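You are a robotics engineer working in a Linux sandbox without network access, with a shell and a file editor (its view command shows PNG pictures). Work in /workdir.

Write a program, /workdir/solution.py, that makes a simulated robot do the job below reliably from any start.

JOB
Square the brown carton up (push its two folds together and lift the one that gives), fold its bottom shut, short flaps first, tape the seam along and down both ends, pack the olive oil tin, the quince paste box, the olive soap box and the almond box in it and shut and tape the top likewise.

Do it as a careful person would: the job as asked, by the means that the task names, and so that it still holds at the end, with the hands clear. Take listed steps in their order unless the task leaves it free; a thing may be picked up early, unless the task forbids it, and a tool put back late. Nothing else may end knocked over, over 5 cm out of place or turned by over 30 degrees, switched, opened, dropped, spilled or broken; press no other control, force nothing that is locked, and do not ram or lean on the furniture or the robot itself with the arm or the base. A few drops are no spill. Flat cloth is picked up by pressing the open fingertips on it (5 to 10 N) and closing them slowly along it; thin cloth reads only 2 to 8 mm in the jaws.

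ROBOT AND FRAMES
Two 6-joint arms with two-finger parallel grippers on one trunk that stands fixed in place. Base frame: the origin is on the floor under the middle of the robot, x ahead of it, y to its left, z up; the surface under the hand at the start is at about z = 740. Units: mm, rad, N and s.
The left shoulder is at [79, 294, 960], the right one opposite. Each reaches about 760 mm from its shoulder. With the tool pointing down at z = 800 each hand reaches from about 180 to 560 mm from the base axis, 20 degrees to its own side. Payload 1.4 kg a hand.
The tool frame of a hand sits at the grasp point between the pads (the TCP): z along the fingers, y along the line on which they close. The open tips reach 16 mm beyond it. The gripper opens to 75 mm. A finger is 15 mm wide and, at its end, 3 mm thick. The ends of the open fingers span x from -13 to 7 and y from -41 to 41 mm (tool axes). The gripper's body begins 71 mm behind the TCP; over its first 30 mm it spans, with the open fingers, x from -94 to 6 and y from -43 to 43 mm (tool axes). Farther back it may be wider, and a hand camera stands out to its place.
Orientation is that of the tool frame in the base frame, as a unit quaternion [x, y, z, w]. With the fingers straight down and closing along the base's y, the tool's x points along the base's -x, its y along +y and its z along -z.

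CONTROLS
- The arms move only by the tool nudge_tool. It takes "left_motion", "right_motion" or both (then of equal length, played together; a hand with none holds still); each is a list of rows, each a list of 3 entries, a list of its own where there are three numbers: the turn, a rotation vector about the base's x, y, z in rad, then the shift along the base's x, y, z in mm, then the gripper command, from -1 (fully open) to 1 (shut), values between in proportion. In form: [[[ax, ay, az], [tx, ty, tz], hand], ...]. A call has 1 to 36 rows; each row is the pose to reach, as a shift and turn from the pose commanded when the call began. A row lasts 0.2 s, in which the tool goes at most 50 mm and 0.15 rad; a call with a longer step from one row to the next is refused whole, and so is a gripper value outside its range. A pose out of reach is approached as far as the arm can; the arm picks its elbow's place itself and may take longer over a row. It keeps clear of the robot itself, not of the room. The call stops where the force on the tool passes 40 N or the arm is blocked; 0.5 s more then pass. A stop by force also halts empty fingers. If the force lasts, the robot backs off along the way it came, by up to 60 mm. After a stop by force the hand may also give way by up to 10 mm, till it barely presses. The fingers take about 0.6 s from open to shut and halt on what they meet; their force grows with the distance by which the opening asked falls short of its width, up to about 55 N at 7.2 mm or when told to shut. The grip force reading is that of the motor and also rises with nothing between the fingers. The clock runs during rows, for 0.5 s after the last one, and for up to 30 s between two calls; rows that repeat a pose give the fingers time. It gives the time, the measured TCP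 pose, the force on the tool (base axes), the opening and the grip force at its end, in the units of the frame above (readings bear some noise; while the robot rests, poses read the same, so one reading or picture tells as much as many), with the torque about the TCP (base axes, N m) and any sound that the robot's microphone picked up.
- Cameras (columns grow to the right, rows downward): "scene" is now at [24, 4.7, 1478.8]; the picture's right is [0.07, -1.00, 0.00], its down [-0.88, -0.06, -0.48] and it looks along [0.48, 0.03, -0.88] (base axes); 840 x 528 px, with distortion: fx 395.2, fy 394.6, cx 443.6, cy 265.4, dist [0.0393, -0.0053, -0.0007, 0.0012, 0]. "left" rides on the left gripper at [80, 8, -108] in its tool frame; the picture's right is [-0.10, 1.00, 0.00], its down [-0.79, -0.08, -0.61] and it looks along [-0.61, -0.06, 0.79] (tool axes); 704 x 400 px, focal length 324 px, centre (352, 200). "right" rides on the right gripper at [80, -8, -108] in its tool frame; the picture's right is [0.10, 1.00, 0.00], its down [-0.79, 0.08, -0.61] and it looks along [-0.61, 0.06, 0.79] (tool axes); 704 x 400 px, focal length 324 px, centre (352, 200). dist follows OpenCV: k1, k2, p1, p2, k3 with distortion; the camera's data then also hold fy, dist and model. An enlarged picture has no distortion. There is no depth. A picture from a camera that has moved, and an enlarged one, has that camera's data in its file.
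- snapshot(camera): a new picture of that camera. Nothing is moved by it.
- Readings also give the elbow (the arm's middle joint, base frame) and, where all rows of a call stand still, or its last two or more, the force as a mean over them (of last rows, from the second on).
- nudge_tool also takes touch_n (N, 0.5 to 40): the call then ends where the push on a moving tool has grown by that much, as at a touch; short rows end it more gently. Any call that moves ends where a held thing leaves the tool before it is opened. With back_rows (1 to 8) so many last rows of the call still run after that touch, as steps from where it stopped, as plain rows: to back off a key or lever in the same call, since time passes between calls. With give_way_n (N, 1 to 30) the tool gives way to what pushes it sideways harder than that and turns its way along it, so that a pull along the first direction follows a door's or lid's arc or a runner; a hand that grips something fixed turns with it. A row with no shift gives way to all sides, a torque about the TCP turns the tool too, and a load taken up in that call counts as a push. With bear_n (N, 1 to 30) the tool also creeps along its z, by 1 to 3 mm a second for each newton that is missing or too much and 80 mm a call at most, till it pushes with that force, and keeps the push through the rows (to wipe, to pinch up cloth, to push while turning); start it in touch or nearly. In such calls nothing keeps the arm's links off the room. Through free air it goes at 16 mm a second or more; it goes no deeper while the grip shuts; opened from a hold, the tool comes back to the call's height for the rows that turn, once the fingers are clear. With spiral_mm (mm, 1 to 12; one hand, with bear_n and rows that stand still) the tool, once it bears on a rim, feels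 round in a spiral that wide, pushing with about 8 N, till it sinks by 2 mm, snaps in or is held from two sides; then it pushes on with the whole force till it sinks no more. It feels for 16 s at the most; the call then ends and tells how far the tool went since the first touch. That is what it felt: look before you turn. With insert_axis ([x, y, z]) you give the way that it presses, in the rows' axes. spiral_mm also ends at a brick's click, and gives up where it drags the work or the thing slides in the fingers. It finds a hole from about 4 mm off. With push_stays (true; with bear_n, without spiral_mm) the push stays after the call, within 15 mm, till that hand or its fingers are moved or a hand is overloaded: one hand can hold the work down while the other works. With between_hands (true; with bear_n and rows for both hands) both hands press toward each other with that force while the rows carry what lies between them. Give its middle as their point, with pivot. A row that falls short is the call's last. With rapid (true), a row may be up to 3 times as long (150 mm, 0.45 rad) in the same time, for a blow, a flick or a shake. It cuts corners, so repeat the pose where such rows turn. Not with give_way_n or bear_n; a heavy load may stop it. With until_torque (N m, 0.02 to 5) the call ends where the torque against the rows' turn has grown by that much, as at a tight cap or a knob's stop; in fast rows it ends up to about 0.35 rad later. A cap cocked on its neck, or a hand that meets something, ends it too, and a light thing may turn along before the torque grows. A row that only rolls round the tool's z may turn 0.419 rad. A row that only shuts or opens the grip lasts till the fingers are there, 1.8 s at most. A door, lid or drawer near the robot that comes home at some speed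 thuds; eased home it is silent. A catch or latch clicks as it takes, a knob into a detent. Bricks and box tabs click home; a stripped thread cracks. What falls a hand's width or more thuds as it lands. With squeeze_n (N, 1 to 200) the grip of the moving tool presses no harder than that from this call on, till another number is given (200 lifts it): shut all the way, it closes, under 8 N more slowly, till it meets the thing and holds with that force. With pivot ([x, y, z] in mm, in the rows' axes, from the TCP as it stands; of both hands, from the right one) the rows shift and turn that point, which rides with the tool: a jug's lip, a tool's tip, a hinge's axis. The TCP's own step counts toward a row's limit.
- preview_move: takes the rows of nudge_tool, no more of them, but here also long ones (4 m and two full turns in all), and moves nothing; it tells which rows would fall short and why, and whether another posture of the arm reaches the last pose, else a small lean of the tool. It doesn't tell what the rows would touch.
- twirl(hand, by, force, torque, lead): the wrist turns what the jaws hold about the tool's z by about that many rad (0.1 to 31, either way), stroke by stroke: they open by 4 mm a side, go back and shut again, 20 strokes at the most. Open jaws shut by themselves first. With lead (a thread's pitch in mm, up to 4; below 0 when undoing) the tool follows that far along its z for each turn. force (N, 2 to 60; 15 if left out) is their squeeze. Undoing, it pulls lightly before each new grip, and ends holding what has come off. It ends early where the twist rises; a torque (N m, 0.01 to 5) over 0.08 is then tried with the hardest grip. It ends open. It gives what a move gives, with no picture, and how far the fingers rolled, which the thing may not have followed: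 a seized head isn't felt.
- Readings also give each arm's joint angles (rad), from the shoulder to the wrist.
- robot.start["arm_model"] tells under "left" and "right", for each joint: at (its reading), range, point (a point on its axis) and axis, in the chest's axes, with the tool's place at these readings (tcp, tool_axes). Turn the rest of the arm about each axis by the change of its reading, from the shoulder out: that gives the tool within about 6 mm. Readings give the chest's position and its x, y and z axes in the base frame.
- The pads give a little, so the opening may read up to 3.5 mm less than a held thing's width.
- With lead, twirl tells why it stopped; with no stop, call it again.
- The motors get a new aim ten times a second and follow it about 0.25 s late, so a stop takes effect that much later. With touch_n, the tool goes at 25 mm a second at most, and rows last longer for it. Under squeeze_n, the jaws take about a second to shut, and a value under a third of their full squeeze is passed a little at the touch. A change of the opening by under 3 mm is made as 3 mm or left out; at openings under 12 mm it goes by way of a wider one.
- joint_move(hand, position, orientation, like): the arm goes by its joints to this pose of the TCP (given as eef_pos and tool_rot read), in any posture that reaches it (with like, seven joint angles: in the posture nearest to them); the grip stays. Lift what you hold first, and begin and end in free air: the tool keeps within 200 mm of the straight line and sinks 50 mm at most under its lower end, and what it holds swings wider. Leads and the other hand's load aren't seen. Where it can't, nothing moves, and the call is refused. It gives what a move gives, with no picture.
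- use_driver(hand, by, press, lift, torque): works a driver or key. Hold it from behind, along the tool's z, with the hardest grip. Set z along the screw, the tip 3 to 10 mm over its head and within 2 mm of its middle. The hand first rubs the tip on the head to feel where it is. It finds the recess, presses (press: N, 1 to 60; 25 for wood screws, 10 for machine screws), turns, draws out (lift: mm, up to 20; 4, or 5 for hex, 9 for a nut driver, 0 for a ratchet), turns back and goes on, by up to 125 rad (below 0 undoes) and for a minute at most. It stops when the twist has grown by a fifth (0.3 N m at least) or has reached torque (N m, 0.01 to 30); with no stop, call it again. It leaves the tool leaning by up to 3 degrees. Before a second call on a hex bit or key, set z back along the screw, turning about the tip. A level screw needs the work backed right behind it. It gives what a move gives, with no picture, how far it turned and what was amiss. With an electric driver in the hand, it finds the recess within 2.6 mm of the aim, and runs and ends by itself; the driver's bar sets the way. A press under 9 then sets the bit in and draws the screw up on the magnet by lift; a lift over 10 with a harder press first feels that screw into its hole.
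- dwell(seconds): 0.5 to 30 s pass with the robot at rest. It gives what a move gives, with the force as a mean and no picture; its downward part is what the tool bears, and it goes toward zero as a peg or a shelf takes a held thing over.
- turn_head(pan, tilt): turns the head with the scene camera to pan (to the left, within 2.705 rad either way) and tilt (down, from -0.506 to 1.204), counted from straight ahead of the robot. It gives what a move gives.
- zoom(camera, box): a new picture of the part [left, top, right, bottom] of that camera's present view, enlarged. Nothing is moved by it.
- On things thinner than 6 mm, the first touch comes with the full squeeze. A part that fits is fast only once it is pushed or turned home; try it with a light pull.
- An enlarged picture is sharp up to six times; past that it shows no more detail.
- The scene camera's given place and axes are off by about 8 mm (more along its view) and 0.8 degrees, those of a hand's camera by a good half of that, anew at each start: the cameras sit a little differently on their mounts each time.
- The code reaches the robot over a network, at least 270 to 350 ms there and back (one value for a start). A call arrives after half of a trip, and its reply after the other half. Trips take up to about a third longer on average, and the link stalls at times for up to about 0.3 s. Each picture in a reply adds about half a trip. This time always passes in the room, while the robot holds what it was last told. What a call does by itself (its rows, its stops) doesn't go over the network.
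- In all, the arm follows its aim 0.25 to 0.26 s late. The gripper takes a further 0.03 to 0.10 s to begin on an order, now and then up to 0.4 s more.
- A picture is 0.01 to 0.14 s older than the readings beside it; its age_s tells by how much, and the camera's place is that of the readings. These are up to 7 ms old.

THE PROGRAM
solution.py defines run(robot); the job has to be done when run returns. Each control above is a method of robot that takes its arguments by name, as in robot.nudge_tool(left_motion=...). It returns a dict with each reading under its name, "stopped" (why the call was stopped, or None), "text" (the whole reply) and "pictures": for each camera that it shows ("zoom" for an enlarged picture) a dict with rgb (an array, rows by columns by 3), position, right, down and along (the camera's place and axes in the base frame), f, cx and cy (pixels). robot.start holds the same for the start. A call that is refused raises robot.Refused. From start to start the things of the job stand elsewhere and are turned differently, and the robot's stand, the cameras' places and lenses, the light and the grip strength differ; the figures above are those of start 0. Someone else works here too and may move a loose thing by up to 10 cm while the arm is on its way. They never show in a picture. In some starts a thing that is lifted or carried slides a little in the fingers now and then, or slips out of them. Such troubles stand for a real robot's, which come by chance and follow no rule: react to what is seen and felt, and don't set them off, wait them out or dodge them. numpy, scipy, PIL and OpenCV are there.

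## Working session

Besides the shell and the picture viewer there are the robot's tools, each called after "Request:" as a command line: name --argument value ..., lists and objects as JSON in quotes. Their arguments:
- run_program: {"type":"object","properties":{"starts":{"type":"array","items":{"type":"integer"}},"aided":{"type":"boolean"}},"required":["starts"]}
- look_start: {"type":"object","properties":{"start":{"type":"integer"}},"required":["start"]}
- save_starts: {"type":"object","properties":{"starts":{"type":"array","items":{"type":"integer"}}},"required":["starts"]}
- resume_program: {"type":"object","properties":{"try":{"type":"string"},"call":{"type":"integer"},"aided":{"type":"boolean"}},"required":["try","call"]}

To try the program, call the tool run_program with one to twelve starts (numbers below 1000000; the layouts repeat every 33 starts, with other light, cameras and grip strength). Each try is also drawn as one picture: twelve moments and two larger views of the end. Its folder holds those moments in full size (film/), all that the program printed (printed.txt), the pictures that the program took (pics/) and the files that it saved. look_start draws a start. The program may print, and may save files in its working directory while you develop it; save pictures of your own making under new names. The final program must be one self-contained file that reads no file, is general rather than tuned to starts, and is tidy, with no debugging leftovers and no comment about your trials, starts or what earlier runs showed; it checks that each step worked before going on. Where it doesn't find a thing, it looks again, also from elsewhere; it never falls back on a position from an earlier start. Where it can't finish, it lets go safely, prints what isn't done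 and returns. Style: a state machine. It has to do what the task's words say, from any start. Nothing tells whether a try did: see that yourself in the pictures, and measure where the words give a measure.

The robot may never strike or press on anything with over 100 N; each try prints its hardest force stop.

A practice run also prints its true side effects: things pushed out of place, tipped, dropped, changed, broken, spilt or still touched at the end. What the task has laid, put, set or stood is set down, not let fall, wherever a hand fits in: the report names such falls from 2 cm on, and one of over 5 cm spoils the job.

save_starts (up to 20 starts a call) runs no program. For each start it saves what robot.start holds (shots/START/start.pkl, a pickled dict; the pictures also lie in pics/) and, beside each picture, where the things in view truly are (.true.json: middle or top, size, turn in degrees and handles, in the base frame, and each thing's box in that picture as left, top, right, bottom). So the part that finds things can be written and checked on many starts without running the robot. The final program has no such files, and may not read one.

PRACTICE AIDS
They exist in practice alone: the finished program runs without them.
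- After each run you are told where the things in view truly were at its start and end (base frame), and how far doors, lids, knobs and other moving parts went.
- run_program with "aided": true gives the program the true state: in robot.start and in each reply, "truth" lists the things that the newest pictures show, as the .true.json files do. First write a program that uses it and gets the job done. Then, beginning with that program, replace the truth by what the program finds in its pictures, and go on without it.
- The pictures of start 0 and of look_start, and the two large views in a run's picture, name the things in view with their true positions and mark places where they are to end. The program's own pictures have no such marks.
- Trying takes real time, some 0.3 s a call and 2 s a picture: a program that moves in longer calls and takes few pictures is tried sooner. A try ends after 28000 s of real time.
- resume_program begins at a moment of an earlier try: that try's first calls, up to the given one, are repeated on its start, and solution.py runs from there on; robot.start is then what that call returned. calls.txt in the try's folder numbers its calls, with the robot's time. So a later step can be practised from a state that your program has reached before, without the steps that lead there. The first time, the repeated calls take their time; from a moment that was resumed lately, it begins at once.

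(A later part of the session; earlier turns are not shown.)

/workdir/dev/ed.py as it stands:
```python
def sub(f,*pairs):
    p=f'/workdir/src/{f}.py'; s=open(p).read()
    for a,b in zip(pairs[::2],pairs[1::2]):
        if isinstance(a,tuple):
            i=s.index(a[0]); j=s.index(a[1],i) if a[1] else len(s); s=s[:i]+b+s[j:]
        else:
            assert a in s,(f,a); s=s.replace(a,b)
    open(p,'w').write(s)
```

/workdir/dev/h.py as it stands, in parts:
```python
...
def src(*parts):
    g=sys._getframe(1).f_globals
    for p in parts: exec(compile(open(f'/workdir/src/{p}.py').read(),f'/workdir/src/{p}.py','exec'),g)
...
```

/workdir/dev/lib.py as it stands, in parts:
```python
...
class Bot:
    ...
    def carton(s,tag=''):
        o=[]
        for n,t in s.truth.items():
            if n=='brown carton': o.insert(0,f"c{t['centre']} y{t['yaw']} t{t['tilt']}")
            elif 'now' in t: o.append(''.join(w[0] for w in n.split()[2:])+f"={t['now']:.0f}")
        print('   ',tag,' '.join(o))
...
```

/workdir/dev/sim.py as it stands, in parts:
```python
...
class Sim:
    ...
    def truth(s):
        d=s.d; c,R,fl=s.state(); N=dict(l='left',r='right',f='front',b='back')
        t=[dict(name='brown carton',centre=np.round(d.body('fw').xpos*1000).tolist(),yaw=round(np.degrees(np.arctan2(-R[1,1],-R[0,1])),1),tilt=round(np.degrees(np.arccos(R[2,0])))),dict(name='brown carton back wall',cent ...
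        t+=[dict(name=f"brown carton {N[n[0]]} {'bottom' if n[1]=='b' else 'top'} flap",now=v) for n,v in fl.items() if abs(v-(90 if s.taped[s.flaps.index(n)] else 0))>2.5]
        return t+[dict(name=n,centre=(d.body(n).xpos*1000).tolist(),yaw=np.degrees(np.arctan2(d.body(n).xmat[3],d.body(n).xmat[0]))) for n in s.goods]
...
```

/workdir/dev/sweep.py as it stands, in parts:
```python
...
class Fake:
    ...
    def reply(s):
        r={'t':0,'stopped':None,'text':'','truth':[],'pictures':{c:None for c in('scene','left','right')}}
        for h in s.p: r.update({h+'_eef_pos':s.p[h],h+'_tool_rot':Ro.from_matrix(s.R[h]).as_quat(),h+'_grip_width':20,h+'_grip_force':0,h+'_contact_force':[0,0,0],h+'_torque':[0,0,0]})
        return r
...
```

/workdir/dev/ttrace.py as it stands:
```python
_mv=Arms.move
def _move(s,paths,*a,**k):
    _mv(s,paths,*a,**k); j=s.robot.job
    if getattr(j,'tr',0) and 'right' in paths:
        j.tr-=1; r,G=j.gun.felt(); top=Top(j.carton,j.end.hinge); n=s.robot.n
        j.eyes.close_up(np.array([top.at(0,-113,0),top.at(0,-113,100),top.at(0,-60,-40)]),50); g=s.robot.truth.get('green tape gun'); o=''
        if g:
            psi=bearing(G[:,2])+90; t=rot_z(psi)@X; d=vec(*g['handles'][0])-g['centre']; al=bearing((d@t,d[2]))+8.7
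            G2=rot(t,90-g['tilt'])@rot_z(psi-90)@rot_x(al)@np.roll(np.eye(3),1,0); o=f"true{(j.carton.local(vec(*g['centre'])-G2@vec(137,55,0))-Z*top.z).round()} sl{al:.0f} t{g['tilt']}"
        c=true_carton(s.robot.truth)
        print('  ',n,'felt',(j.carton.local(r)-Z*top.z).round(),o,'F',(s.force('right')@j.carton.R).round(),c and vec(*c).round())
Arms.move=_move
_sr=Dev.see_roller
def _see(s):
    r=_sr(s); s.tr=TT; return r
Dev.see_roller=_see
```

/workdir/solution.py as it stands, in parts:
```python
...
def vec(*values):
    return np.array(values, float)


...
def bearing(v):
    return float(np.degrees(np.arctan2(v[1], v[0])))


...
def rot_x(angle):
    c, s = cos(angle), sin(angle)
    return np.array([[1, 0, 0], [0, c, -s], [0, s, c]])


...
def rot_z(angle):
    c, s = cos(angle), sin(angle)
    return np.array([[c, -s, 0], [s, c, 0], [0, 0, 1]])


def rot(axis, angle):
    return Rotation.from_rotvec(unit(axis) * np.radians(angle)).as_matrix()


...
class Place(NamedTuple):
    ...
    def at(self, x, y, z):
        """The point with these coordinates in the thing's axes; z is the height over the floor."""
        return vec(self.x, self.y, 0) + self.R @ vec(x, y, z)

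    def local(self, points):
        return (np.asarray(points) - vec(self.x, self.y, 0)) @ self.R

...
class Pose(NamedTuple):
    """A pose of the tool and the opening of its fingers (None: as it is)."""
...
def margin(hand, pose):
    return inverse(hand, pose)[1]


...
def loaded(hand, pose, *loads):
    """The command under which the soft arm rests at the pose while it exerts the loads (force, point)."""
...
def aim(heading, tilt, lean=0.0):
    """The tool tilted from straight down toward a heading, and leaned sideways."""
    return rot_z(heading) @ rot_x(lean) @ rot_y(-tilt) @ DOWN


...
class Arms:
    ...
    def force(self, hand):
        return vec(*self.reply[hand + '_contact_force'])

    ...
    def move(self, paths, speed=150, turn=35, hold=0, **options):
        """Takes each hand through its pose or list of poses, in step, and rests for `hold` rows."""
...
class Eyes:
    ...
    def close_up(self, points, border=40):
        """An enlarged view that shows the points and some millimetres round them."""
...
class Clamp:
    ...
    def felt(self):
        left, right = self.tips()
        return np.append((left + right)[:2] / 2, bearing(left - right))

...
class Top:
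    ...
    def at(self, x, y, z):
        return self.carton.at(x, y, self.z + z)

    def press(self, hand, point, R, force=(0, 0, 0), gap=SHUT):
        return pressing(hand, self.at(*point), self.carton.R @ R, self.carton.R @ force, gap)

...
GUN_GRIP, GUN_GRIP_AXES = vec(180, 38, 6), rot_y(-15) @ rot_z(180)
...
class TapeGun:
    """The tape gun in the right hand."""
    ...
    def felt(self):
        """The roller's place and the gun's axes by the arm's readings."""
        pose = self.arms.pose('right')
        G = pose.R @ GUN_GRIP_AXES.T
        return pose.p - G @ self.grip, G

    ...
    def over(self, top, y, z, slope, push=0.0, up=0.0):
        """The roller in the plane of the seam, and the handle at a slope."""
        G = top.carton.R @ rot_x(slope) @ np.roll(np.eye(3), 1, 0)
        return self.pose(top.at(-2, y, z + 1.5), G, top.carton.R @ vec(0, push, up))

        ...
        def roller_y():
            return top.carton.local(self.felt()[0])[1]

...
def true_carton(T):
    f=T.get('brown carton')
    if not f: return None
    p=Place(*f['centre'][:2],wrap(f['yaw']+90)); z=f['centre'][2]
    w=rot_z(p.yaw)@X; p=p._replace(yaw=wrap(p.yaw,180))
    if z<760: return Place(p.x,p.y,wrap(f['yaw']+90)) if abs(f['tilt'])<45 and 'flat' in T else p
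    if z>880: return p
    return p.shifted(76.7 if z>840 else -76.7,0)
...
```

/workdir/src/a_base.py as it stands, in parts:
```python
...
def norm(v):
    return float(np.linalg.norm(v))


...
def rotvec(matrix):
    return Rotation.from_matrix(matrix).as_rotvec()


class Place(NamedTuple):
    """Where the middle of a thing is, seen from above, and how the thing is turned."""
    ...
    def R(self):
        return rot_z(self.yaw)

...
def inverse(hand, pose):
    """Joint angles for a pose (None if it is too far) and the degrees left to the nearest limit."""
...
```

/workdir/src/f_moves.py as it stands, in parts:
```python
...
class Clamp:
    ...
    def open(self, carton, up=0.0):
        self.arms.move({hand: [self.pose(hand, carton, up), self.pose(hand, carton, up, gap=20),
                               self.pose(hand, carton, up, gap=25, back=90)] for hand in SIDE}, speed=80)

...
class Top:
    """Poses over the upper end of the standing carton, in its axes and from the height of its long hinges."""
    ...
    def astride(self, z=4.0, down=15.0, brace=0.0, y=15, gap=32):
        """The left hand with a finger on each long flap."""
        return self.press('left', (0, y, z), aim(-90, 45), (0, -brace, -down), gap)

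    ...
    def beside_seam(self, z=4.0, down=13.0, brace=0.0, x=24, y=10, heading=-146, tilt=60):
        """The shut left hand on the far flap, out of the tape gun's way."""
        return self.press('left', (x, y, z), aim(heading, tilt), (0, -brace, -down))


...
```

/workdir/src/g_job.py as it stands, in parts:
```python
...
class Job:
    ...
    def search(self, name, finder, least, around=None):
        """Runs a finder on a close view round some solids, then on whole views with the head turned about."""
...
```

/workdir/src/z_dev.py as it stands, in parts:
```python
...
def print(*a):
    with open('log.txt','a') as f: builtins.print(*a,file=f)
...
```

```bash
cd /workdir; cat > lg <<'E'
#!/bin/bash
# lg run [lines] : condensed log
for d in /workdir/runs/$1*; do echo "== $(basename $d)"; python3 - $d/log.txt ${2:-200} "${3:-}" <<'P'
import sys,re
out=[];prev=None
for l in open(sys.argv[1]):
    l=l.rstrip()
    if re.search(r'heard: rip(, rip)*$',l) or '^^^' in l or not l.strip(): continue
    if l.startswith('    gun') and 'BAD' not in l or 'roller err' in l: continue
    l=re.sub(r'out of reach, approached as far as the arm can: row \d+ \(','OOR(',l); l=re.sub(r'\(hand on something outside\).*|\(the readings.*| and [\d.]+ rad\)|\(1 is at the shoulder\)','',l)
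    if 'BAD' not in l: l=re.sub(r'err \[.*?\] |t90|\b(r|l|b)w=\d+','',l)
    l=re.sub(r'\s+',' ',l).replace('[ ','[').replace('. ',' ').replace('.]',']').replace('carton [','[')
    k=re.sub(r'[\d.]+','',l)
    if k==prev and 'OOR' in l: continue
    prev=k
    if re.match(r'\w+: ',l): l='!! '+l[:60]
    if l.startswith('[') : out.append(re.sub(r' t\d+\]',']',l))
    elif out: out[-1]+=' |'+l[:150]
if sys.argv[3]: out=[o for o in out if re.search(sys.argv[3],o)]
print('\n'.join(o[:330] for o in out[-int(sys.argv[2]):]))
P
done
E
./lg 118_start35 200 | sed -n '/square/,$p' | head -14;  ./lg 118_start37 | sed -n '/fetch/,$p' | head -24; ./lg 118_start38; ./lg 118_start39 200 | sed -n '/\] tape/,$p';  ./lg 118_start40 200 | sed -n '/\] tape/,$p'
```

```text
[94] square
[108] stand | [509 -97 3] g0.97 [84] t0 rbf=0 
[120] start_short | [493 -81 8] g0.81 rbf=2 
[127] fold_short | [492 -80 7] g0.80 rbf=45 
[133] fold_long | [495 -81 8] g0.87 
[147] tape | [498 -78 7] g0.84 
[160] tape | [425 -75 55] g0.88 fbf=50 | roller off [-10.1 -8.2 0.5] slope 85 tilt 84 | >> 183 heard: snap
[195] lay_gun
[202] check_tape
[202] tape | low grade carton 0.0 [116.9 -8 159.5] | low grade carton 0.0 [110.9 -14 151.2] | low grade carton -0.0 [116.9 -188 13.2] | low grade carton -0.06 [77.5 85.4 174.7] |!! tape: the carton is not to be seen
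[213] tape | [398 335 -7] err [-173.3 -126.7 -60 ] g0.63 t129 bbf=35 bw=93 fbf=27 ftf=-1 lbf=94 lw=87 rbf=93 rw=87 BAD | >> 217 left hand OOR(row 20: the arm would meet the robot's body; short by 6.0 mm | >> 223 stopped in row 1 (right hand): the force on the tool passed its limit at 40 N  |!! tape: stopped in row 1 (right hand)
[233] tape | [244 353 -7] err [22 -69.3 0.4] g0.77 t130 bbf=37 bw=93 fbf=27 ftf=-1 lbf=94 lw=87 rbf=93 rw=87 BAD | >> 238 right hand OOR(row 32: the arm would meet the other arm; short by 18.0 mm the left forearm leant on something, up to 8 N | >> 239 left hand OOR(row 1: the arm would meet the other arm; short by 12.0 mm right 
[74] fetch | flat [403 -379 19] g0.98
[83] fetch | flat [467 -214 4] g0.96
[92] fetch | flat [475 -190 1] g0.95
[94] square
[108] stand | [469 -87 2] g0.97 [84] t0 rbf=-0  | >> 113 right hand OOR(row 3: the arm would meet the robot's body; short by 6.0 mm | >> 117 right hand OOR(row 2: joint 3 at its end ; short by 6.0 mm
[125] start_short | [487 -94 4] g0.92 rbf=-1 
[134] fold_short | [486 -92 3] g0.89 rbf=38 
[140] fold_long | [488 -90 3] g0.92 
[154] tape | [500 -86 1] g0.88 
[165] tape | [431 -71 54] g0.89  | roller off [-17 2.1 -0.7] slope 86 tilt 82 | >> 192 heard: snap
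[204] lay_gun
[210] check_tape
[210] tape | [308 122 69] g0.77 bbf=53 btf=1 lbf=94  | >> 213 left hand OOR(row 16: the arm would meet the robot's body; short by 6.0 mm |!! tape: a move was refused: row 12 steps farther than a row ca | >> 232 left hand OOR(row 4: joint 4 at its end ; short by 8.0 mm
[243] tape | [302 122 68] g0.78 bbf=53 btf=1 lbf=94 ltf=1  | >> 245 left hand OOR(row 16: the arm would meet the robot's body; short by 10.0 mm |!! tape: a move was refused: row 13 steps farther than a row ca | >> 264 left hand OOR(row 3: joint 4 at its end ; short by 9.0 mm
[271] tape | [298 123 67] g0.76 bbf=53 lbf=94  | >> 277 left hand OOR(row 2: the arm would meet the robot's body; short by 20.0 mm | >> 282 left hand OOR(row 8: joint 4 at its end ; short by 12.0 mm | >> 291 left hand OOR(row 3: the arm would meet the robot's body; short by 4.0 mm |!! tape: the carton is not between the hands | 
== 118_start38
[0] survey | flat [480 -261 -28] g0.96
[14] clear | shift quince paste box carry [404 204 28] [359 254 90]
[26] clear | shift almond box carry [546 192 178] [332 378 90]
[39] clear | shift olive soap box drag [594 14 12] [461 298 40]
[49] clear | shift olive oil tin carry [426 31 80] [559 340 135]
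[62] clear | low grade olive oil tin 0.31 [751.2 456 0 ] | olive oil tin [562 334 135] err [-8.4 -4.5 9 ] g0.50 tilt0 BAD | olive soap box [473 291 40] err [-7 -4.3 -1 ] g0.00 tilt0 BAD | shift olive soap box carry [466 287 39] [447 288 90]
[77] clear | low grade olive oil tin 0.29 [751.6 456 0 ] | low grade olive oil tin 0.47 [559.2 329.5 132 ] | low grade olive oil tin 0.49 [234.5 407.5 63 ] | low grade olive oil tin 0.39 [758.5 461.6 -0.8] |!! clear: the olive oil tin is not to be seen
[89] clear | low grade olive oil tin 0.28 [750.1 456 0 ] | low grade olive oil tin 0.48 [557.4 328.6 135.8] | low grade olive oil tin 0.41 [558 329.2 135 ] | low grade olive oil tin 0.39 [764.8 461 -3 ] |!! clear: the olive oil tin is not to be seen
[101] clear | low grade olive oil tin 0.28 [750.8 456 0 ] | low grade olive oil tin 0.46 [559.2 332 135.8] | olive oil tin [562 334 135] err [-326 75.9 -72.8] g0.51 tilt0 BAD | shift quince paste box carry [357 255 87] [558 355 90]
[120] clear | low grade olive oil tin 0.24 [247.8 430.8 59.2] | low grade olive oil tin 0.42 [783 460.1 0 ] | low grade olive oil tin 0.29 [781.8 458 -3 ] | low grade olive oil tin 0.4 [752.6 461.6 0 ] |!! clear: the olive oil tin is not to be seen |!! ValueError: troubles
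[138] tape | [477 -70 3] g0.88 
[149] tape | [427 -71 55] g0.90  | >> 162 stopped in row 1 (right hand): the force on the tool passed its limit at 40 N  |!! tape: stopped in row 1 (right hand): the force on the tool p
[168] tape | [425 -72 55] g0.90  | roller off [-5 2.3 -0.3] slope 87 tilt 89 | >> 195 heard: snap, rip | >> 205 heard: snap
[209] lay_gun
[215] check_tape
[215] tape | [425 -72 55] g0.94  | roller off [-8.1 -2.2 -12.6] slope 86 tilt 89 | >> 251 heard: snap
[254] lay_gun
[260] check_tape | [433 -79 55] g0.94 
[268] turn_over | not side [432 -79 55] g0.94 [389.0, -142.0, 866.0] [433 -79 55]
[282] turn_over | not side [465 -37 12] g0.95 [390.0, -52.0, 866.0] [465 -35 13]
[291] turn_over | side [425 -43 10] g0.96 [426.0, -42.0, 895.0] [426 -42 10]
[293] turn_upright | side [425 -43 10] g0.96 [426.0, -42.0, 895.0] [426 -42 10]
[301] turn_upright | not side [444 -12 -3] g0.93 [520.0, -12.0, 792.0] [443 -7 -4]
[303] pack | [443 -7 -4] g0.93 ltf=-0
[312] pack | [410 33 2] g0.93 ltf=-0 
[321] pack | [426 14 0] g0.93 ltf=-0 | olive oil tin [299 367 1] err [-8.5 -1.8 -2.5] g0.73 tilt0 BAD
[338 0] pack | [426 14 0] g0.93 ltf=-0
[355] pack | [427 14 0] g0.93 ltf=-0
[372] pack | [427 14 0] g0.92 ltf=-0
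[389] pack | [428 13 1] g0.83 ltf=-0
[391] fold_short | [428 13 1] g0.83 ltf=-0
[400] fold_short | [469 -71 5] g0.79 rtf=-1
[406] fold_long | [469 -71 5] g0.86 
[420] tape | [469 -72 5] g0.90 
[430] tape | [461 -64 52] g0.92  | >> 440 stopped in row 4 (left hand): the arm was blocked  |!! tape: stopped in row 4 (left hand): the arm was blocked 
[446] tape | [462 -65 52] g0.93  | >> 457 stopped in row 4 (left hand): the arm was blocked  |!! tape: stopped in row 4 (left hand): the arm was blocked  |!! ValueError: troubles
[161] tape | [480 -76 7] g0.90 
[173] tape | [423 -74 57] g0.88  | roller off [-12.2 -6.6 -15 ] slope 85 tilt 86 | >> 210 heard: snap
[210] lay_gun | >> 213 stopped in row 8 (right hand): the force on the tool passed its limit at 40 N  |!! lay_gun: stopped in row 8 (right hand): the force on the too
[217] lay_gun
[223] check_tape | [425 -73 56] g0.94 
[230] turn_over | not side [428 -76 57] g0.95 [382.0, -137.0, 866.0] [425 -73 56]
[242] turn_over | not side [467 -37 13] g0.94 [391.0, -52.0, 866.0] [466 -35 13]
[251] turn_over | side [431 -42 11] g0.94 [433.0, -42.0, 895.0] [433 -42 11]
[253] turn_upright | side [431 -43 11] g0.94 [433.0, -42.0, 895.0] [433 -42 11]
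[261] turn_upright | not side [464 -13 2] g0.90 [539.0, -7.0, 792.0] [462 -7 0]
[263] pack | [462 -7 0] g0.89 
[272] pack | [425 19 1] g0.88 ltf=-0
[289] pack | [425 18 1] g0.86 ltf=-0
[306] pack | [426 18 1] g0.88 ltf=-0 | shift olive soap box drag [693 256 90] [555 278 91]
[317] pack | [426 18 1] g0.88 ltf=-0
[334] pack | [426 18 1] g0.88 ltf=-0
[351] pack | [427 18 1] g0.79 ltf=-0
[353] fold_short | [427 18 1] g0.79 ltf=-0
[363] fold_short | [472 -72 5] g0.79 rtf=-1
[369] fold_long | [472 -72 5] g0.87 
[383] tape | [472 -73 5] g0.90 
[394] tape | [458 -62 53] g0.92  | >> 402 stopped in row 4 (left hand): the arm was blocked  |!! tape: stopped in row 4 (left hand): the arm was blocked 
[408] tape | [458 -62 53] g0.90  | >> 415 stopped in row 4 (left hand): the arm was blocked  |!! tape: stopped in row 4 (left hand): the arm was blocked  |!! ValueError: troubles
```

```bash
cd /workdir/dev; cat > /tmp/t.py <<'E'
import sys; sys.path.insert(0,'/workdir/dev')
from h import *
src('a_base','b_pic','c_find','d_eyes','e_plan','f_moves')
for n,c,z in (('33 blk',(428,-73,52),916.5),('34 ok',(427,-80,52),916.5),('36 ok',(432,-74,55),916.5),('39 blk',(461,-64,52),843)):
    t=Top(Place(*c),z); o=n
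    for d,y in ((13,15),(15,15),(15,75),(13,75)):
        a,b=t.astride(4,d,y=y),t.astride(4,0,y=y); o+=f' | {norm(a.p-b.p):.0f}mm {np.degrees(norm(rotvec(a.R@b.R.T))):.0f}d {(inverse("left",a)[0]-inverse("left",b)[0]).round()}' if y==15 and d==15 else f' | {norm(a.p-b.p):.0f}mm {np.degrees(norm(rotvec(a.R@b.R.T))):.0f}d'
    print(o)
E
python3 /tmp/t.py; cd ..; grep -n "heard" runs/118_start3[45679]/log.txt runs/118_start40/log.txt | sed 's/runs.118_start//; s/.log.txt:[0-9]*: *>>//; s/heard: //; s/, /,/g' | cut -c1-30 | awk '{if($1!=p)printf "\n%s:",$1; p=$1; printf " %s=%s",$2,$3}'; echo; ls runs/118_start35/film; ./sh 118_start35 3 500 f8 f9 f10 118_start37:f6 f7 f8
```

```text
33 blk | 102mm 19d | 117mm 22d [-0.  5.  4. 13. -1. -0.] | 109mm 21d | 95mm 19d
34 ok | 102mm 19d | 117mm 22d [-0.  5.  4. 13. -1. -0.] | 109mm 21d | 95mm 19d
36 ok | 102mm 19d | 117mm 22d [-0.  5.  4. 13. -1. -0.] | 108mm 21d | 95mm 19d
39 blk | 108mm 19d | 124mm 22d [-0.  5.  4. 13. -1. -0.] | 114mm 21d | 100mm 19d

34: 182=rip 183=rip 184=snap,rip,rip 189=right 215=rip 216=rip 217=snap,rip,rip 220=rip,rip,rip 221=rip 222=rip 223=rip 224=rip 226=snap 269=rip 270=rip 271=snap,rip 272=rip 274=rip,rip,rip 276=rip 277=rip 278=rip 280=snap
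35: 180=rip 183=snap
36: 139=rip 140=rip 141=rip 146=snap 173=rip 174=rip 175=rip 180=snap 207=rip 208=rip 209=snap,rip 210=rip 212=rip,rip,rip 214=rip 219=snap 250=rip 251=rip 252=rip
37: 189=rip 192=snap
39: 193=rip 194=rip 195=snap,rip 196=rip 198=rip,rip,rip 200=rip 201=rip 205=snap 239=rip 240=rip 241=rip 242=rip 244=rip,rip,rip 246=rip 251=snap
40: 193=rip 194=rip 196=rip 199=rip,rip,rip 201=rip,rip 202=rip 205=rip 208=rip 210=snap
00_0s.png
01_14s.png
02_41s.png
03_82s.png
04_109s.png
05_178s.png
06_255s.png
07_403s.png
08_484s.png
09_540s.png
10_587s.png
11_640s.png
```

View /workdir/m.png

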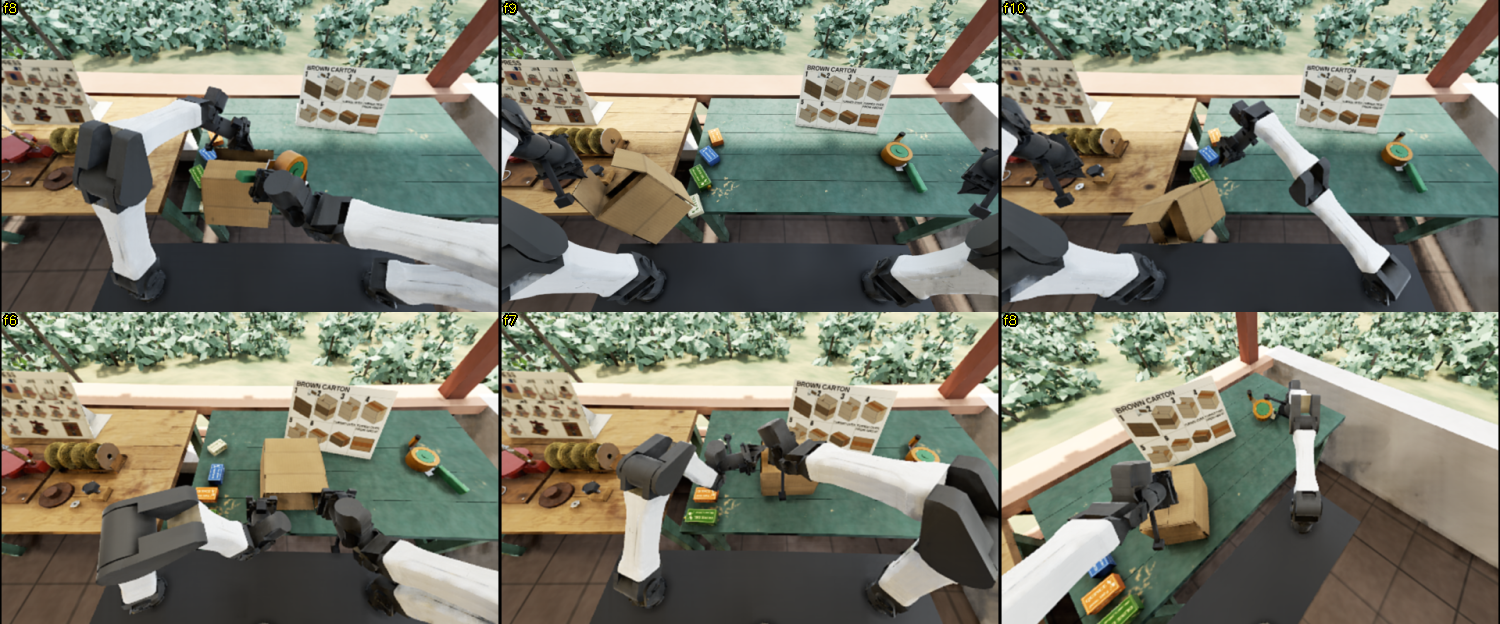

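```bash
cd /workdir; grep -h "roller" runs/118_start39/log.txt runs/118_start40/log.txt runs/118_start35/log.txt runs/118_start37/log.txt | paste - - | cut -c1-130; cat > /tmp/t.py <<'E'
import sys; sys.path.insert(0,'/workdir/dev')
from h import *
src('a_base','b_pic','c_find','d_eyes','e_plan','f_moves')
for c,z in (((430,-72,53),916.5),((452,-72,52),843)):
    t=Top(Place(*c),z)
    for y,zz in ((-127,-62),(-127,10),(-100,17),(-50,17)):
        o=f'{z} {y} {zz}:'
        for s in (80,84,88,92,96):
            G=t.carton.R@rot_x(s)@np.roll(np.eye(3),1,0); o+=f' {s}:{margin("right",Pose(t.at(-2,y,zz)+G@GUN_GRIP,G@GUN_GRIP_AXES)):.0f}'
        p=t.at(-2,y,zz); G=t.carton.R@rot_x(88)@np.roll(np.eye(3),1,0); P=Pose(p+G@GUN_GRIP,G@GUN_GRIP_AXES)
        for f in (Y,Z):
            L=loaded('right',P,(t.carton.R@f,p)); o+=f'  d/N {(L.p-(L.R@GUN_GRIP_AXES.T)@GUN_GRIP-p)@t.carton.R}'
        print(o)
E
python3 /tmp/t.py
cat > /tmp/e.py <<'E'
import sys; sys.path.insert(0,'/workdir/dev')
from ed import sub
sub('f_moves',
"def astride(self, z=4.0, down=15.0, brace=0.0, y=15, gap=32):","def astride(self, z=4.0, down=12.0, brace=0.0, y=40, gap=32):",
("        for z in (-25, 10, 18, 26):","        arms.move({'right': at(-50, 12, 79, 2, -11),"),
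'''        for z in (-25, -5, 3, 11, 19, 27):
            arms.move({'right': at(wall, z, 89, 5, 2.5)}, speed=50, hold=1)
            if roller_y() > wall + 10:
                break
        arms.move({'right': at(wall + 14, z, 89, 3, -2)}, speed=40, hold=1)
        arms.move({'right': at(-102, 15, 89, 2, -6)}, speed=40, hold=1)
        arms.move({'right': at(-90, 12, 86, 2, -9)}, speed=40, hold=1)
        arms.move({'right': at(-50, 12, 79, 2, -9), 'left': top.astride(y=75)}, speed=50, hold=1)
''')
sub('g_job',"(4, 13))","(4, 12))")
E
python3 /tmp/e.py; FIX=0 ./dv lay_gun 118_start35 160; cat dev/ttrace.py >> solution.py; echo "TT=13" >> solution.py
```

```text
    roller off [-5.   2.3 -0.3] slope 87 tilt 89	    roller err [-0.1 -2.6 -1. ] across [-0.6 -1.   0.7]
    roller off [ -8.1  -2.2 -12.6] slope 86 tilt 89	    roller err [-4.6  4.6  6.5] across [-2.8 -1.1  0.2]
    roller off [-12.2  -6.6 -15. ] slope 85 tilt 86	    roller err [-1.5  9.   8.8] across [ 0.7  0.4 -0.2]
    roller off [-10.1  -8.2   0.5] slope 85 tilt 84	    roller err [-3.9  0.3  3. ] across [-3.3 -1.8  0.8]
    roller off [-17.    2.1  -0.7] slope 86 tilt 82	    roller err [-2.2 -4.6 -2.6] across [-3.  -1.5  0.6]
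916.5 -127 -62: 80:46 84:43 88:40 92:38 96:36  d/N [-2.6 17.  -2.9]  d/N [ 4.3 -3.2  6.7]
916.5 -127 10: 80:46 84:43 88:40 92:38 96:36  d/N [-2.3 16.6 -2.4]  d/N [ 3.8 -2.7  6.8]
916.5 -100 17: 80:48 84:46 88:43 92:40 96:38  d/N [-2.6 16.2 -2.4]  d/N [ 4.1 -2.7  6.8]
916.5 -50 17: 80:54 84:51 88:48 92:45 96:42  d/N [-3.  15.3 -2.4]  d/N [ 4.7 -2.7  7. ]
843 -127 -62: 80:46 84:44 88:41 92:39 96:36  d/N [-3.  17.5 -3.4]  d/N [ 4.8 -3.7  6.8]
843 -127 10: 80:46 84:44 88:41 92:39 96:36  d/N [-2.6 17.  -3. ]  d/N [ 4.4 -3.3  7. ]
843 -100 17: 80:49 84:46 88:43 92:41 96:38  d/N [-2.8 16.6 -2.9]  d/N [ 4.6 -3.2  7. ]
843 -50 17: 80:55 84:51 88:48 92:45 96:43  d/N [-3.3 15.7 -2.9]  d/N [ 5.3 -3.1  7.2]
```

Request:
resume_program --try "118_start35" --call 160 --aided true

```text
start 35: the program ran to its end; ended at 528 s after 52 calls; force stops 0; side effects: produce carton back bottom is still touched; parcel gun is still touched; picture: runs/119_start35/film.png
truly, at the start (base frame, mm): brown carton middle [550.0, -276.0, 742.0], turned -129.0 degrees; olive oil tin middle [391.0, -94.0, 759.0], turned -163.0 degrees; brown carton inside top [515.0, -248.0, 818.0], turned -129.0 degrees; quince paste box middle [549.0, 97.0, 756.0], turned 21.0 degrees; olive soap box middle [603.0, -84.0, 755.0], turned -171.0 degrees; almond box middle [680.0, 38.0, 759.0], turned 25.0 degrees; brown carton back bottom flap middle [387.0, -337.0, 751.0], turned to 0.0 degrees (shut 90.0, open 0.0); brown carton front bottom flap middle [481.0, -220.0, 742.0], turned to 0.0 degrees (shut 90.0, open 0.0); brown carton left bottom flap middle [506.0, -195.0, 748.0], turned to 0.0 degrees (shut 90.0, open 0.0); spindle block middle [450.0, 688.0, 755.0], turned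 -90.0 degrees; brown carton back wall middle [456.0, -393.0, 751.0], turned to 178.0 degrees (shut 90.0, open 0.0); brown carton left wall middle [572.0, -249.0, 748.0], turned to 2.0 degrees (shut 90.0, open 0.0); brown carton back top flap middle [526.0, -448.0, 751.0], turned to 0.0 degrees (shut 90.0, open 0.0)
truly, at the end (base frame, mm): brown carton middle [367.0, 352.0, 945.0], turned 40.0 degrees; olive oil tin middle [442.0, 273.0, 759.0], turned -145.0 degrees; brown carton inside top [320.0, 425.0, 965.0], turned 40.0 degrees; quince paste box middle [684.0, 247.0, 756.0], turned 23.0 degrees; olive soap box middle [316.0, 272.0, 755.0], turned -145.0 degrees; almond box middle [564.0, 257.0, 759.0], turned 42.0 degrees; brown carton back bottom flap middle [286.0, 493.0, 983.0], turned to 16.5 degrees (shut 90.0, open 0.0); green tape gun middle [244.0, -531.0, 981.0], turned 134.0 degrees; brown carton right bottom flap middle [371.0, 470.0, 929.0], turned to 88.5 degrees (shut 90.0, open 0.0); brown carton front bottom flap middle [370.0, 407.0, 1011.0], turned to 29.6 degrees (shut 90.0, open 0.0); brown carton back wall middle [260.0, 456.0, 908.0], turned to 92.6 degrees (shut 90.0, open 0.0); brown carton left bottom flap middle [275.0, 384.0, 1001.0], turned to 94.7 degrees (shut 90.0, open 0.0); brown carton right wall middle [387.0, 466.0, 870.0], turned to 87.4 degrees (shut 90.0, open 0.0); brown carton left wall middle [239.0, 341.0, 983.0], turned to 87.4 degrees (shut 90.0, open 0.0); brown carton back top flap middle [242.0, 410.0, 834.0], turned to 1.3 degrees (shut 90.0, open 0.0); brown carton front top flap middle [347.0, 307.0, 871.0], turned to 1.5 degrees (shut 90.0, open 0.0)
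truly, parts that move: brown carton back bottom flap turns from 90 (shut) to 0 (open) degrees: 0 at the start, 0 to 89.2 on the way, 16.5 at the end; brown carton front bottom flap turns from 90 (shut) to 0 (open) degrees: 0 at the start, 0 to 90.8 on the way, 29.6 at the end; brown carton left bottom flap turns from 90 (shut) to 0 (open) degrees: 0 at the start, -0.6 to 163.7 on the way, 94.7 at the end; brown carton back wall turns from 90 (shut) to 0 (open) degrees: 178 at the start, 45 to 178 on the way, 92.6 at the end; brown carton left wall turns from 90 (shut) to 0 (open) degrees: 2 at the start, 2 to 135 on the way, 87.4 at the end; brown carton back top flap turns from 90 (shut) to 0 (open) degrees: 0 at the start, 0 to 8.1 on the way, 1.3 at the end; brown carton left top flap turns from 90 (shut) to 0 (open) degrees: 0 at the start, -1.2 to 2.6 on the way, 1.2 at the end; brown carton front top flap turns from 90 (shut) to 0 (open) degrees: 0 at the start, -0.2 to 10.2 on the way, 1.5 at the end
```

```bash
cd /workdir; cat runs/119*/log.txt | cut -c1-130
```

```text
[160 t0] survey
[160 t0] tape
    carton [425. -75.  55.] err [ 1.9 -2.8  0.2] g0.88  t90 fbf=50 
    gun [ 541. -643.  -11.] err [-0.6  0.4 -1. ] g0.78 tilt0 
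    roller off [-7.8 -8.5  0.9] slope 85 tilt 85
    roller err [-2.1  2.3  2.2] across [-1.4 -0.1 -0.3]
   177 felt [  -4. -145.  -53.] true[  -4. -148.  -55.] sl86 t85 F [ 1. -1. -2.] [425. -75.  55.]
   179 felt [  -4. -128.  -67.] true[  -4. -131.  -70.] sl87 t84 F [ 2. -2. -4.] [425. -75.  55.]
   181 felt [-10. -69. -68.] true[ -9. -80. -70.] sl95 t83 F [ 2. -5. -4.] [384. -50.  57.]
   183 felt [  3. -50. -16.] true[  2. -61. -18.] sl90 t86 F [ 2. -6. -3.] [371. -40.  58.]
   185 felt [ -6. -51. -33.] true[ -6. -60. -36.] sl88 t84 F [ 2. -5. -3.] [371. -40.  58.]
   187 felt [-28. -59. -19.] true[-26. -63. -19.] sl96 t79 F [-2.  3. -6.] [371. -40.  58.]
   189 felt [-39. -53. -39.] true[-41. -62. -40.] sl93 t76 F [ 1. -5. -2.] [371. -40.  58.]
   191 felt [-47. -33. -42.] true[-50. -43. -43.] sl81 t75 F [ 2. -6. -2.] [355. -36.  53.]
   193 felt [-66.  13. -54.] true[-68.   3. -55.] sl89 t71 F [ 1. -1. -3.] [305.  62.  -2.]
   195 felt [-85.  46. -37.] true[-90.  22. -29.] sl38 t73 F [-7. -9.  3.] [296.  86.  -5.]
   198 felt [ -1. 123.   9.] true[ -2. 108.  13.] sl29 t84 F [-1. -4. -1.] [276.  18.  -1.]
   200 felt [-25.  94.  -4.] true[-21.  81.   4.] sl21 t82 F [ 0.  1. -2.] [276.  18.  -1.]
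   202 felt [-29.  83. -15.] true[-24.  69.  -7.] sl18 t82 F [ 2. -2.  0.] [276.  18.  -1.]
[210 t522] lay_gun
    Place(x=367.0, y=352.0, yaw=-50.0) bbf=16 btf=1 bw=93 fbf=30 ftf=2 lbf=95 ltf=1 lw=87
Done.
```

```bash
cd /workdir; FIX=0 ./dv lay_gun 118_start34 249; cat >> solution.py <<'E'
def _tape(s,top):
    arms=s.arms; j=arms.robot.job
    def mv(tag,*v,**k):
        arms.move({'right':s.over(top,*v),**k},speed=40,hold=1); tx=re.findall('rip|snap',arms.reply['text']); r,G=s.felt()
        j.eyes.close_up(np.array([top.at(0,-113,0),top.at(0,-113,100),top.at(0,60,-40)]),50); g=arms.robot.truth.get('green tape gun')
        psi=bearing(G[:,2])+90; t=rot_z(psi)@X; d=vec(*g['handles'][0])-g['centre']; al=bearing((d@t,d[2]))+8.7
        G2=rot(t,90-g['tilt'])@rot_z(psi-90)@rot_x(al)@np.roll(np.eye(3),1,0); c=true_carton(arms.robot.truth) or j.carton
        print('X',arms.robot.n,tag,v,(c.local(vec(*g['centre'])-G2@vec(137,55,0))-Z*top.z).round()[1:],f'sl{al:.0f}',(arms.force('right')@c.R).round()[1:],*tx); return 'snap' in tx
    arms.move({'left':[top.astride(down=0),top.astride(40,0,y=130),top.press('left',(0,150,-30),aim(-90,50)),top.press('left',(0,116,-30),aim(-90,50),(0,-2,0))]},speed=80)
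    mv('',-150,50,85); mv('',-100,45,80); mv('down',-100,15,80,0,-6); mv('roll',-60,15,80,2,-6)
    for z in (25,35,45,60,80,110,150):
        if mv('lift',-60,z,80): break
    mv('',-100,45,80); mv('down',-100,15,80,0,-6); mv('roll',-70,15,80,2,-6); mv('up',-70,27,80); 
    mv('hop',-45,27,80,1); mv('land',-45,15,80,1,-6); mv('up',-45,27,80); mv('hop',0,27,75,1); mv('land',0,15,75,1,-6); mv('up',0,27,75); mv('hop',65,27,65,1); mv('land',65,15,65,1,-6)
    mv('',0,100,80); mv('',-160,100,85); mv('',-150,-55,88); mv('wall',-127,-62,88,5); mv('wall',-127,-35,88,5,2)
    for sl in (84,80,76,72,68):
        if mv('slope',-127,-35,sl,5): break
    mv('',-160,-30,85); mv('',-160,100,85)
    return True
TapeGun.tape=_tape
E
```

```text
(no output)
```

Request:
resume_program --try "118_start34" --call 249 --aided true

```text
start 34: the program ran to its end; ended at 831 s after 87 calls; force stops 0; side effects: parcel gun is still touched; picture: runs/120_start34/film.png
truly, at the start (base frame, mm): brown carton middle [496.0, -195.0, 742.0], turned -76.0 degrees; olive oil tin middle [690.0, -1.0, 759.0], turned -112.0 degrees; brown carton inside top [453.0, -205.0, 818.0], turned -76.0 degrees; quince paste box middle [633.0, 166.0, 756.0], turned 180.0 degrees; olive soap box middle [511.0, 106.0, 755.0], turned 140.0 degrees; almond box middle [580.0, 0.0, 759.0], turned -174.0 degrees; brown carton left bottom flap middle [405.0, -181.0, 748.0], turned to 0.0 degrees (shut 90.0, open 0.0); brown carton front bottom flap middle [410.0, -216.0, 742.0], turned to 0.0 degrees (shut 90.0, open 0.0); brown carton left wall middle [488.0, -161.0, 748.0], turned to 2.0 degrees (shut 90.0, open 0.0); brown carton back bottom flap middle [445.0, -361.0, 751.0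], turned to 0.0 degrees (shut 90.0, open 0.0); brown carton left top flap middle [571.0, -141.0, 748.0], turned to 0.0 degrees (shut 90.0, open 0.0); brown carton back wall middle [531.0, -340.0, 751.0], turned to 178.0 degrees (shut 90.0, open 0.0); brown carton front top flap middle [583.0, -174.0, 742.0], turned to 0.0 degrees (shut 90.0, open 0.0); brown carton back top flap middle [618.0, -320.0, 751.0], turned to 0.0 degrees (shut 90.0, open 0.0); spindle block middle [500.0, 688.0, 755.0], turned -90.0 degrees
truly, at the end (base frame, mm): brown carton middle [351.0, -135.0, 866.0], turned -43.0 degrees; olive oil tin middle [554.0, 231.0, 759.0], turned 177.0 degrees; brown carton inside top [403.0, -79.0, 911.0], turned -43.0 degrees; quince paste box middle [436.0, 250.0, 756.0], turned -175.0 degrees; olive soap box middle [462.0, 157.0, 755.0], turned 148.0 degrees; almond box middle [698.0, 233.0, 759.0], turned -151.0 degrees; green tape gun middle [248.0, -532.0, 977.0], turned 127.0 degrees; spindle block middle [500.0, 688.0, 755.0], turned -90.0 degrees; steel press disc middle [660.0, 696.0, 806.0], turned 0.0 degrees
truly, parts that move: brown carton left bottom flap turns from 90 (shut) to 0 (open) degrees: 0 at the start, -2.4 to 161.4 on the way, 94 at the end; brown carton front bottom flap turns from 90 (shut) to 0 (open) degrees: 0 at the start, -5 to 90.5 on the way, 90.2 at the end; brown carton left wall turns from 90 (shut) to 0 (open) degrees: 2 at the start, 2 to 135 on the way, 87.5 at the end; brown carton back bottom flap turns from 90 (shut) to 0 (open) degrees: 0 at the start, -4.3 to 90.4 on the way, 90.2 at the end; brown carton left top flap turns from 90 (shut) to 0 (open) degrees: 0 at the start, 0 to 0 on the way, 0 at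 the end; brown carton back wall turns from 90 (shut) to 0 (open) degrees: 178 at the start, 45 to 178 on the way, 92.5 at the end; brown carton front top flap turns from 90 (shut) to 0 (open) degrees: 0 at the start, -1.9 to 2.6 on the way, 0.1 at the end; brown carton back top flap turns from 90 (shut) to 0 (open) degrees: 0 at the start, -0.9 to 4.2 on the way, 0.9 at the end
```

```bash
cd /workdir; grep -v ">> .* heard" runs/120*/log.txt | cut -c1-110 | tr -s ' '
```

```text
[249 t0] survey
[249 t0] tape
 carton [410. -63. 48.] err [ 2.9 -3.6 0.3] g0.94 t90 
 gun [ 559. -647. 18.] err [ 1.4 -1.3 0. ] g0.55 tilt0 
 roller off [2.5 6.7 0.5] slope 89 tilt 90
 roller err [-3. -5.5 -1.8] across [-4.1 -3. 1. ]
X 268 (-150, 50, 85) [-147. 47.] sl88 [ 1. -7.] rip rip rip rip
X 270 (-100, 45, 80) [-94. 43.] sl83 [-1. -4.] rip rip rip rip
X 272 down (-100, 15, 80, 0, -6) [-94. 17.] sl82 [-0. 3.] rip rip rip rip rip
X 274 roll (-60, 15, 80, 2, -6) [-41. 16.] sl84 [-2. 4.] rip rip rip rip rip
X 276 lift (-60, 25, 80) [-53. 23.] sl82 [ 0. -4.] rip rip rip rip
X 278 lift (-60, 35, 80) [-53. 32.] sl82 [-1. -5.] rip rip rip rip
X 280 lift (-60, 45, 80) [-54. 44.] sl81 [ 1. -6.] rip rip rip rip
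X 282 lift (-60, 60, 80) [-53. 60.] sl81 [ 2. -6.] rip rip rip rip
X 284 lift (-60, 80, 80) [-53. 81.] sl81 [ 2. -6.] rip rip rip rip
X 286 lift (-60, 110, 80) [-55. 112.] sl81 [ 0. -5.] rip rip rip rip snap
X 288 (-100, 45, 80) [-91. 52.] sl81 [ 1. -2.] rip rip rip rip
X 290 down (-100, 15, 80, 0, -6) [-89. 16.] sl82 [-1. 4.] rip rip rip rip rip
X 292 roll (-70, 15, 80, 2, -6) [-46. 17.] sl84 [-2. 4.] rip rip rip rip rip
X 294 up (-70, 27, 80) [-61. 22.] sl82 [ 1. -6.] rip rip rip rip
X 296 hop (-45, 27, 80, 1) [-32. 23.] sl83 [-3. -1.] rip rip rip rip
X 298 land (-45, 15, 80, 1, -6) [-31. 17.] sl83 [-1. 4.] rip rip rip rip rip
X 300 up (-45, 27, 80) [-38. 23.] sl82 [ 0. -7.] rip rip rip rip
X 302 hop (0, 27, 75, 1) [14. 20.] sl77 [-1. -2.] rip rip rip rip
X 304 land (0, 15, 75, 1, -6) [15. 17.] sl77 [0. 3.] rip rip rip rip rip
X 306 up (0, 27, 75) [ 7. 22.] sl76 [ 0. -6.] rip rip rip rip
X 308 hop (65, 27, 65, 1) [75. 21.] sl66 [ 0. -4.] rip rip rip rip
X 310 land (65, 15, 65, 1, -6) [75. 17.] sl65 [0. 4.] rip rip rip rip snap rip
X 312 (0, 100, 80) [ 2. 98.] sl80 [ 0. -5.] rip rip rip rip rip snap
X 314 (-160, 100, 85) [-153. 106.] sl87 [ 2. -6.] rip rip rip rip
X 316 (-150, -55, 88) [-144. -44.] sl89 [ 0. -4.] rip rip rip rip
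X 318 wall (-127, -62, 88, 5) [-127. -61.] sl91 [-6. -4.] rip rip rip rip
X 320 wall (-127, -35, 88, 5, 2) [-130. -34.] sl91 [-4. -6.] rip rip rip rip rip
X 322 slope (-127, -35, 84, 5) [-130. -35.] sl87 [-6. -3.] rip rip rip rip
X 324 slope (-127, -35, 80, 5) [-128. -38.] sl84 [-6. -4.] rip rip rip rip rip
X 326 slope (-127, -35, 76, 5) [-128. -38.] sl80 [-6. -3.] rip rip rip rip
X 328 slope (-127, -35, 72, 5) [-126. -39.] sl76 [-7. -2.] rip rip rip rip
X 330 slope (-127, -35, 68, 5) [-130. -39.] sl71 [-6. -3.] rip rip rip rip
X 332 (-160, -30, 85) [-158. -24.] sl86 [ 3. -6.] rip rip rip rip
X 334 (-160, 100, 85) [-159. 105.] sl86 [ 3. -8.] rip rip rip rip snap
[334 t824] lay_gun
 Place(x=np.float64(403.30927421679365), y=np.float64(-78.90517108580963), yaw=47.0) 
Done.
```

```bash
cd /workdir; cat > /tmp/t.py <<'E'
import sys; sys.path.insert(0,'/workdir/dev')
from h import *
src('a_base','b_pic','c_find','d_eyes','e_plan','f_moves')
for c,z in (((430,-72,53),916.5),((452,-72,52),843),((415,-60,58),916.5),((468,-85,47),843)):
    t=Top(Place(*c),z); o=f'{c} {z}:'
    for tilt in (20,25,30,35,45):
        R=aim(-90,tilt); a,b=t.press('left',(0,60,4),R,(0,0,-10)),t.press('left',(0,60,4),R); o+=f' {tilt}:{norm(a.p-b.p)/10:.1f}/m{margin("left",b):.0f}/{margin("left",t.press("left",(0,60,100),R)):.0f}'
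    a,b=t.beside_seam(),t.beside_seam(down=0); print(o,'beside',round(norm(a.p-b.p)),round(margin('left',b)))
E
python3 /tmp/t.py; ./sh 118_start39 3 520 260-264 118_start40:223-227 120:313 335
```

```text
(430, -72, 53) 916.5: 20:4.2/m32/4 25:4.8/m41/17 30:5.5/m50/27 35:6.2/m58/36 45:7.5/m65/54 beside 86 37
(452, -72, 52) 843: 20:4.7/m45/24 25:5.3/m54/34 30:5.9/m64/44 35:6.6/m73/53 45:7.9/m60/70 beside 88 35
(415, -60, 58) 916.5: 20:4.0/m34/9 25:4.6/m42/19 30:5.3/m50/28 35:5.9/m58/37 45:7.2/m61/53 beside 88 40
(468, -85, 47) 843: 20:4.9/m42/19 25:5.5/m52/31 30:6.1/m61/41 35:6.8/m71/51 45:8.1/m65/69 beside 89 33
```

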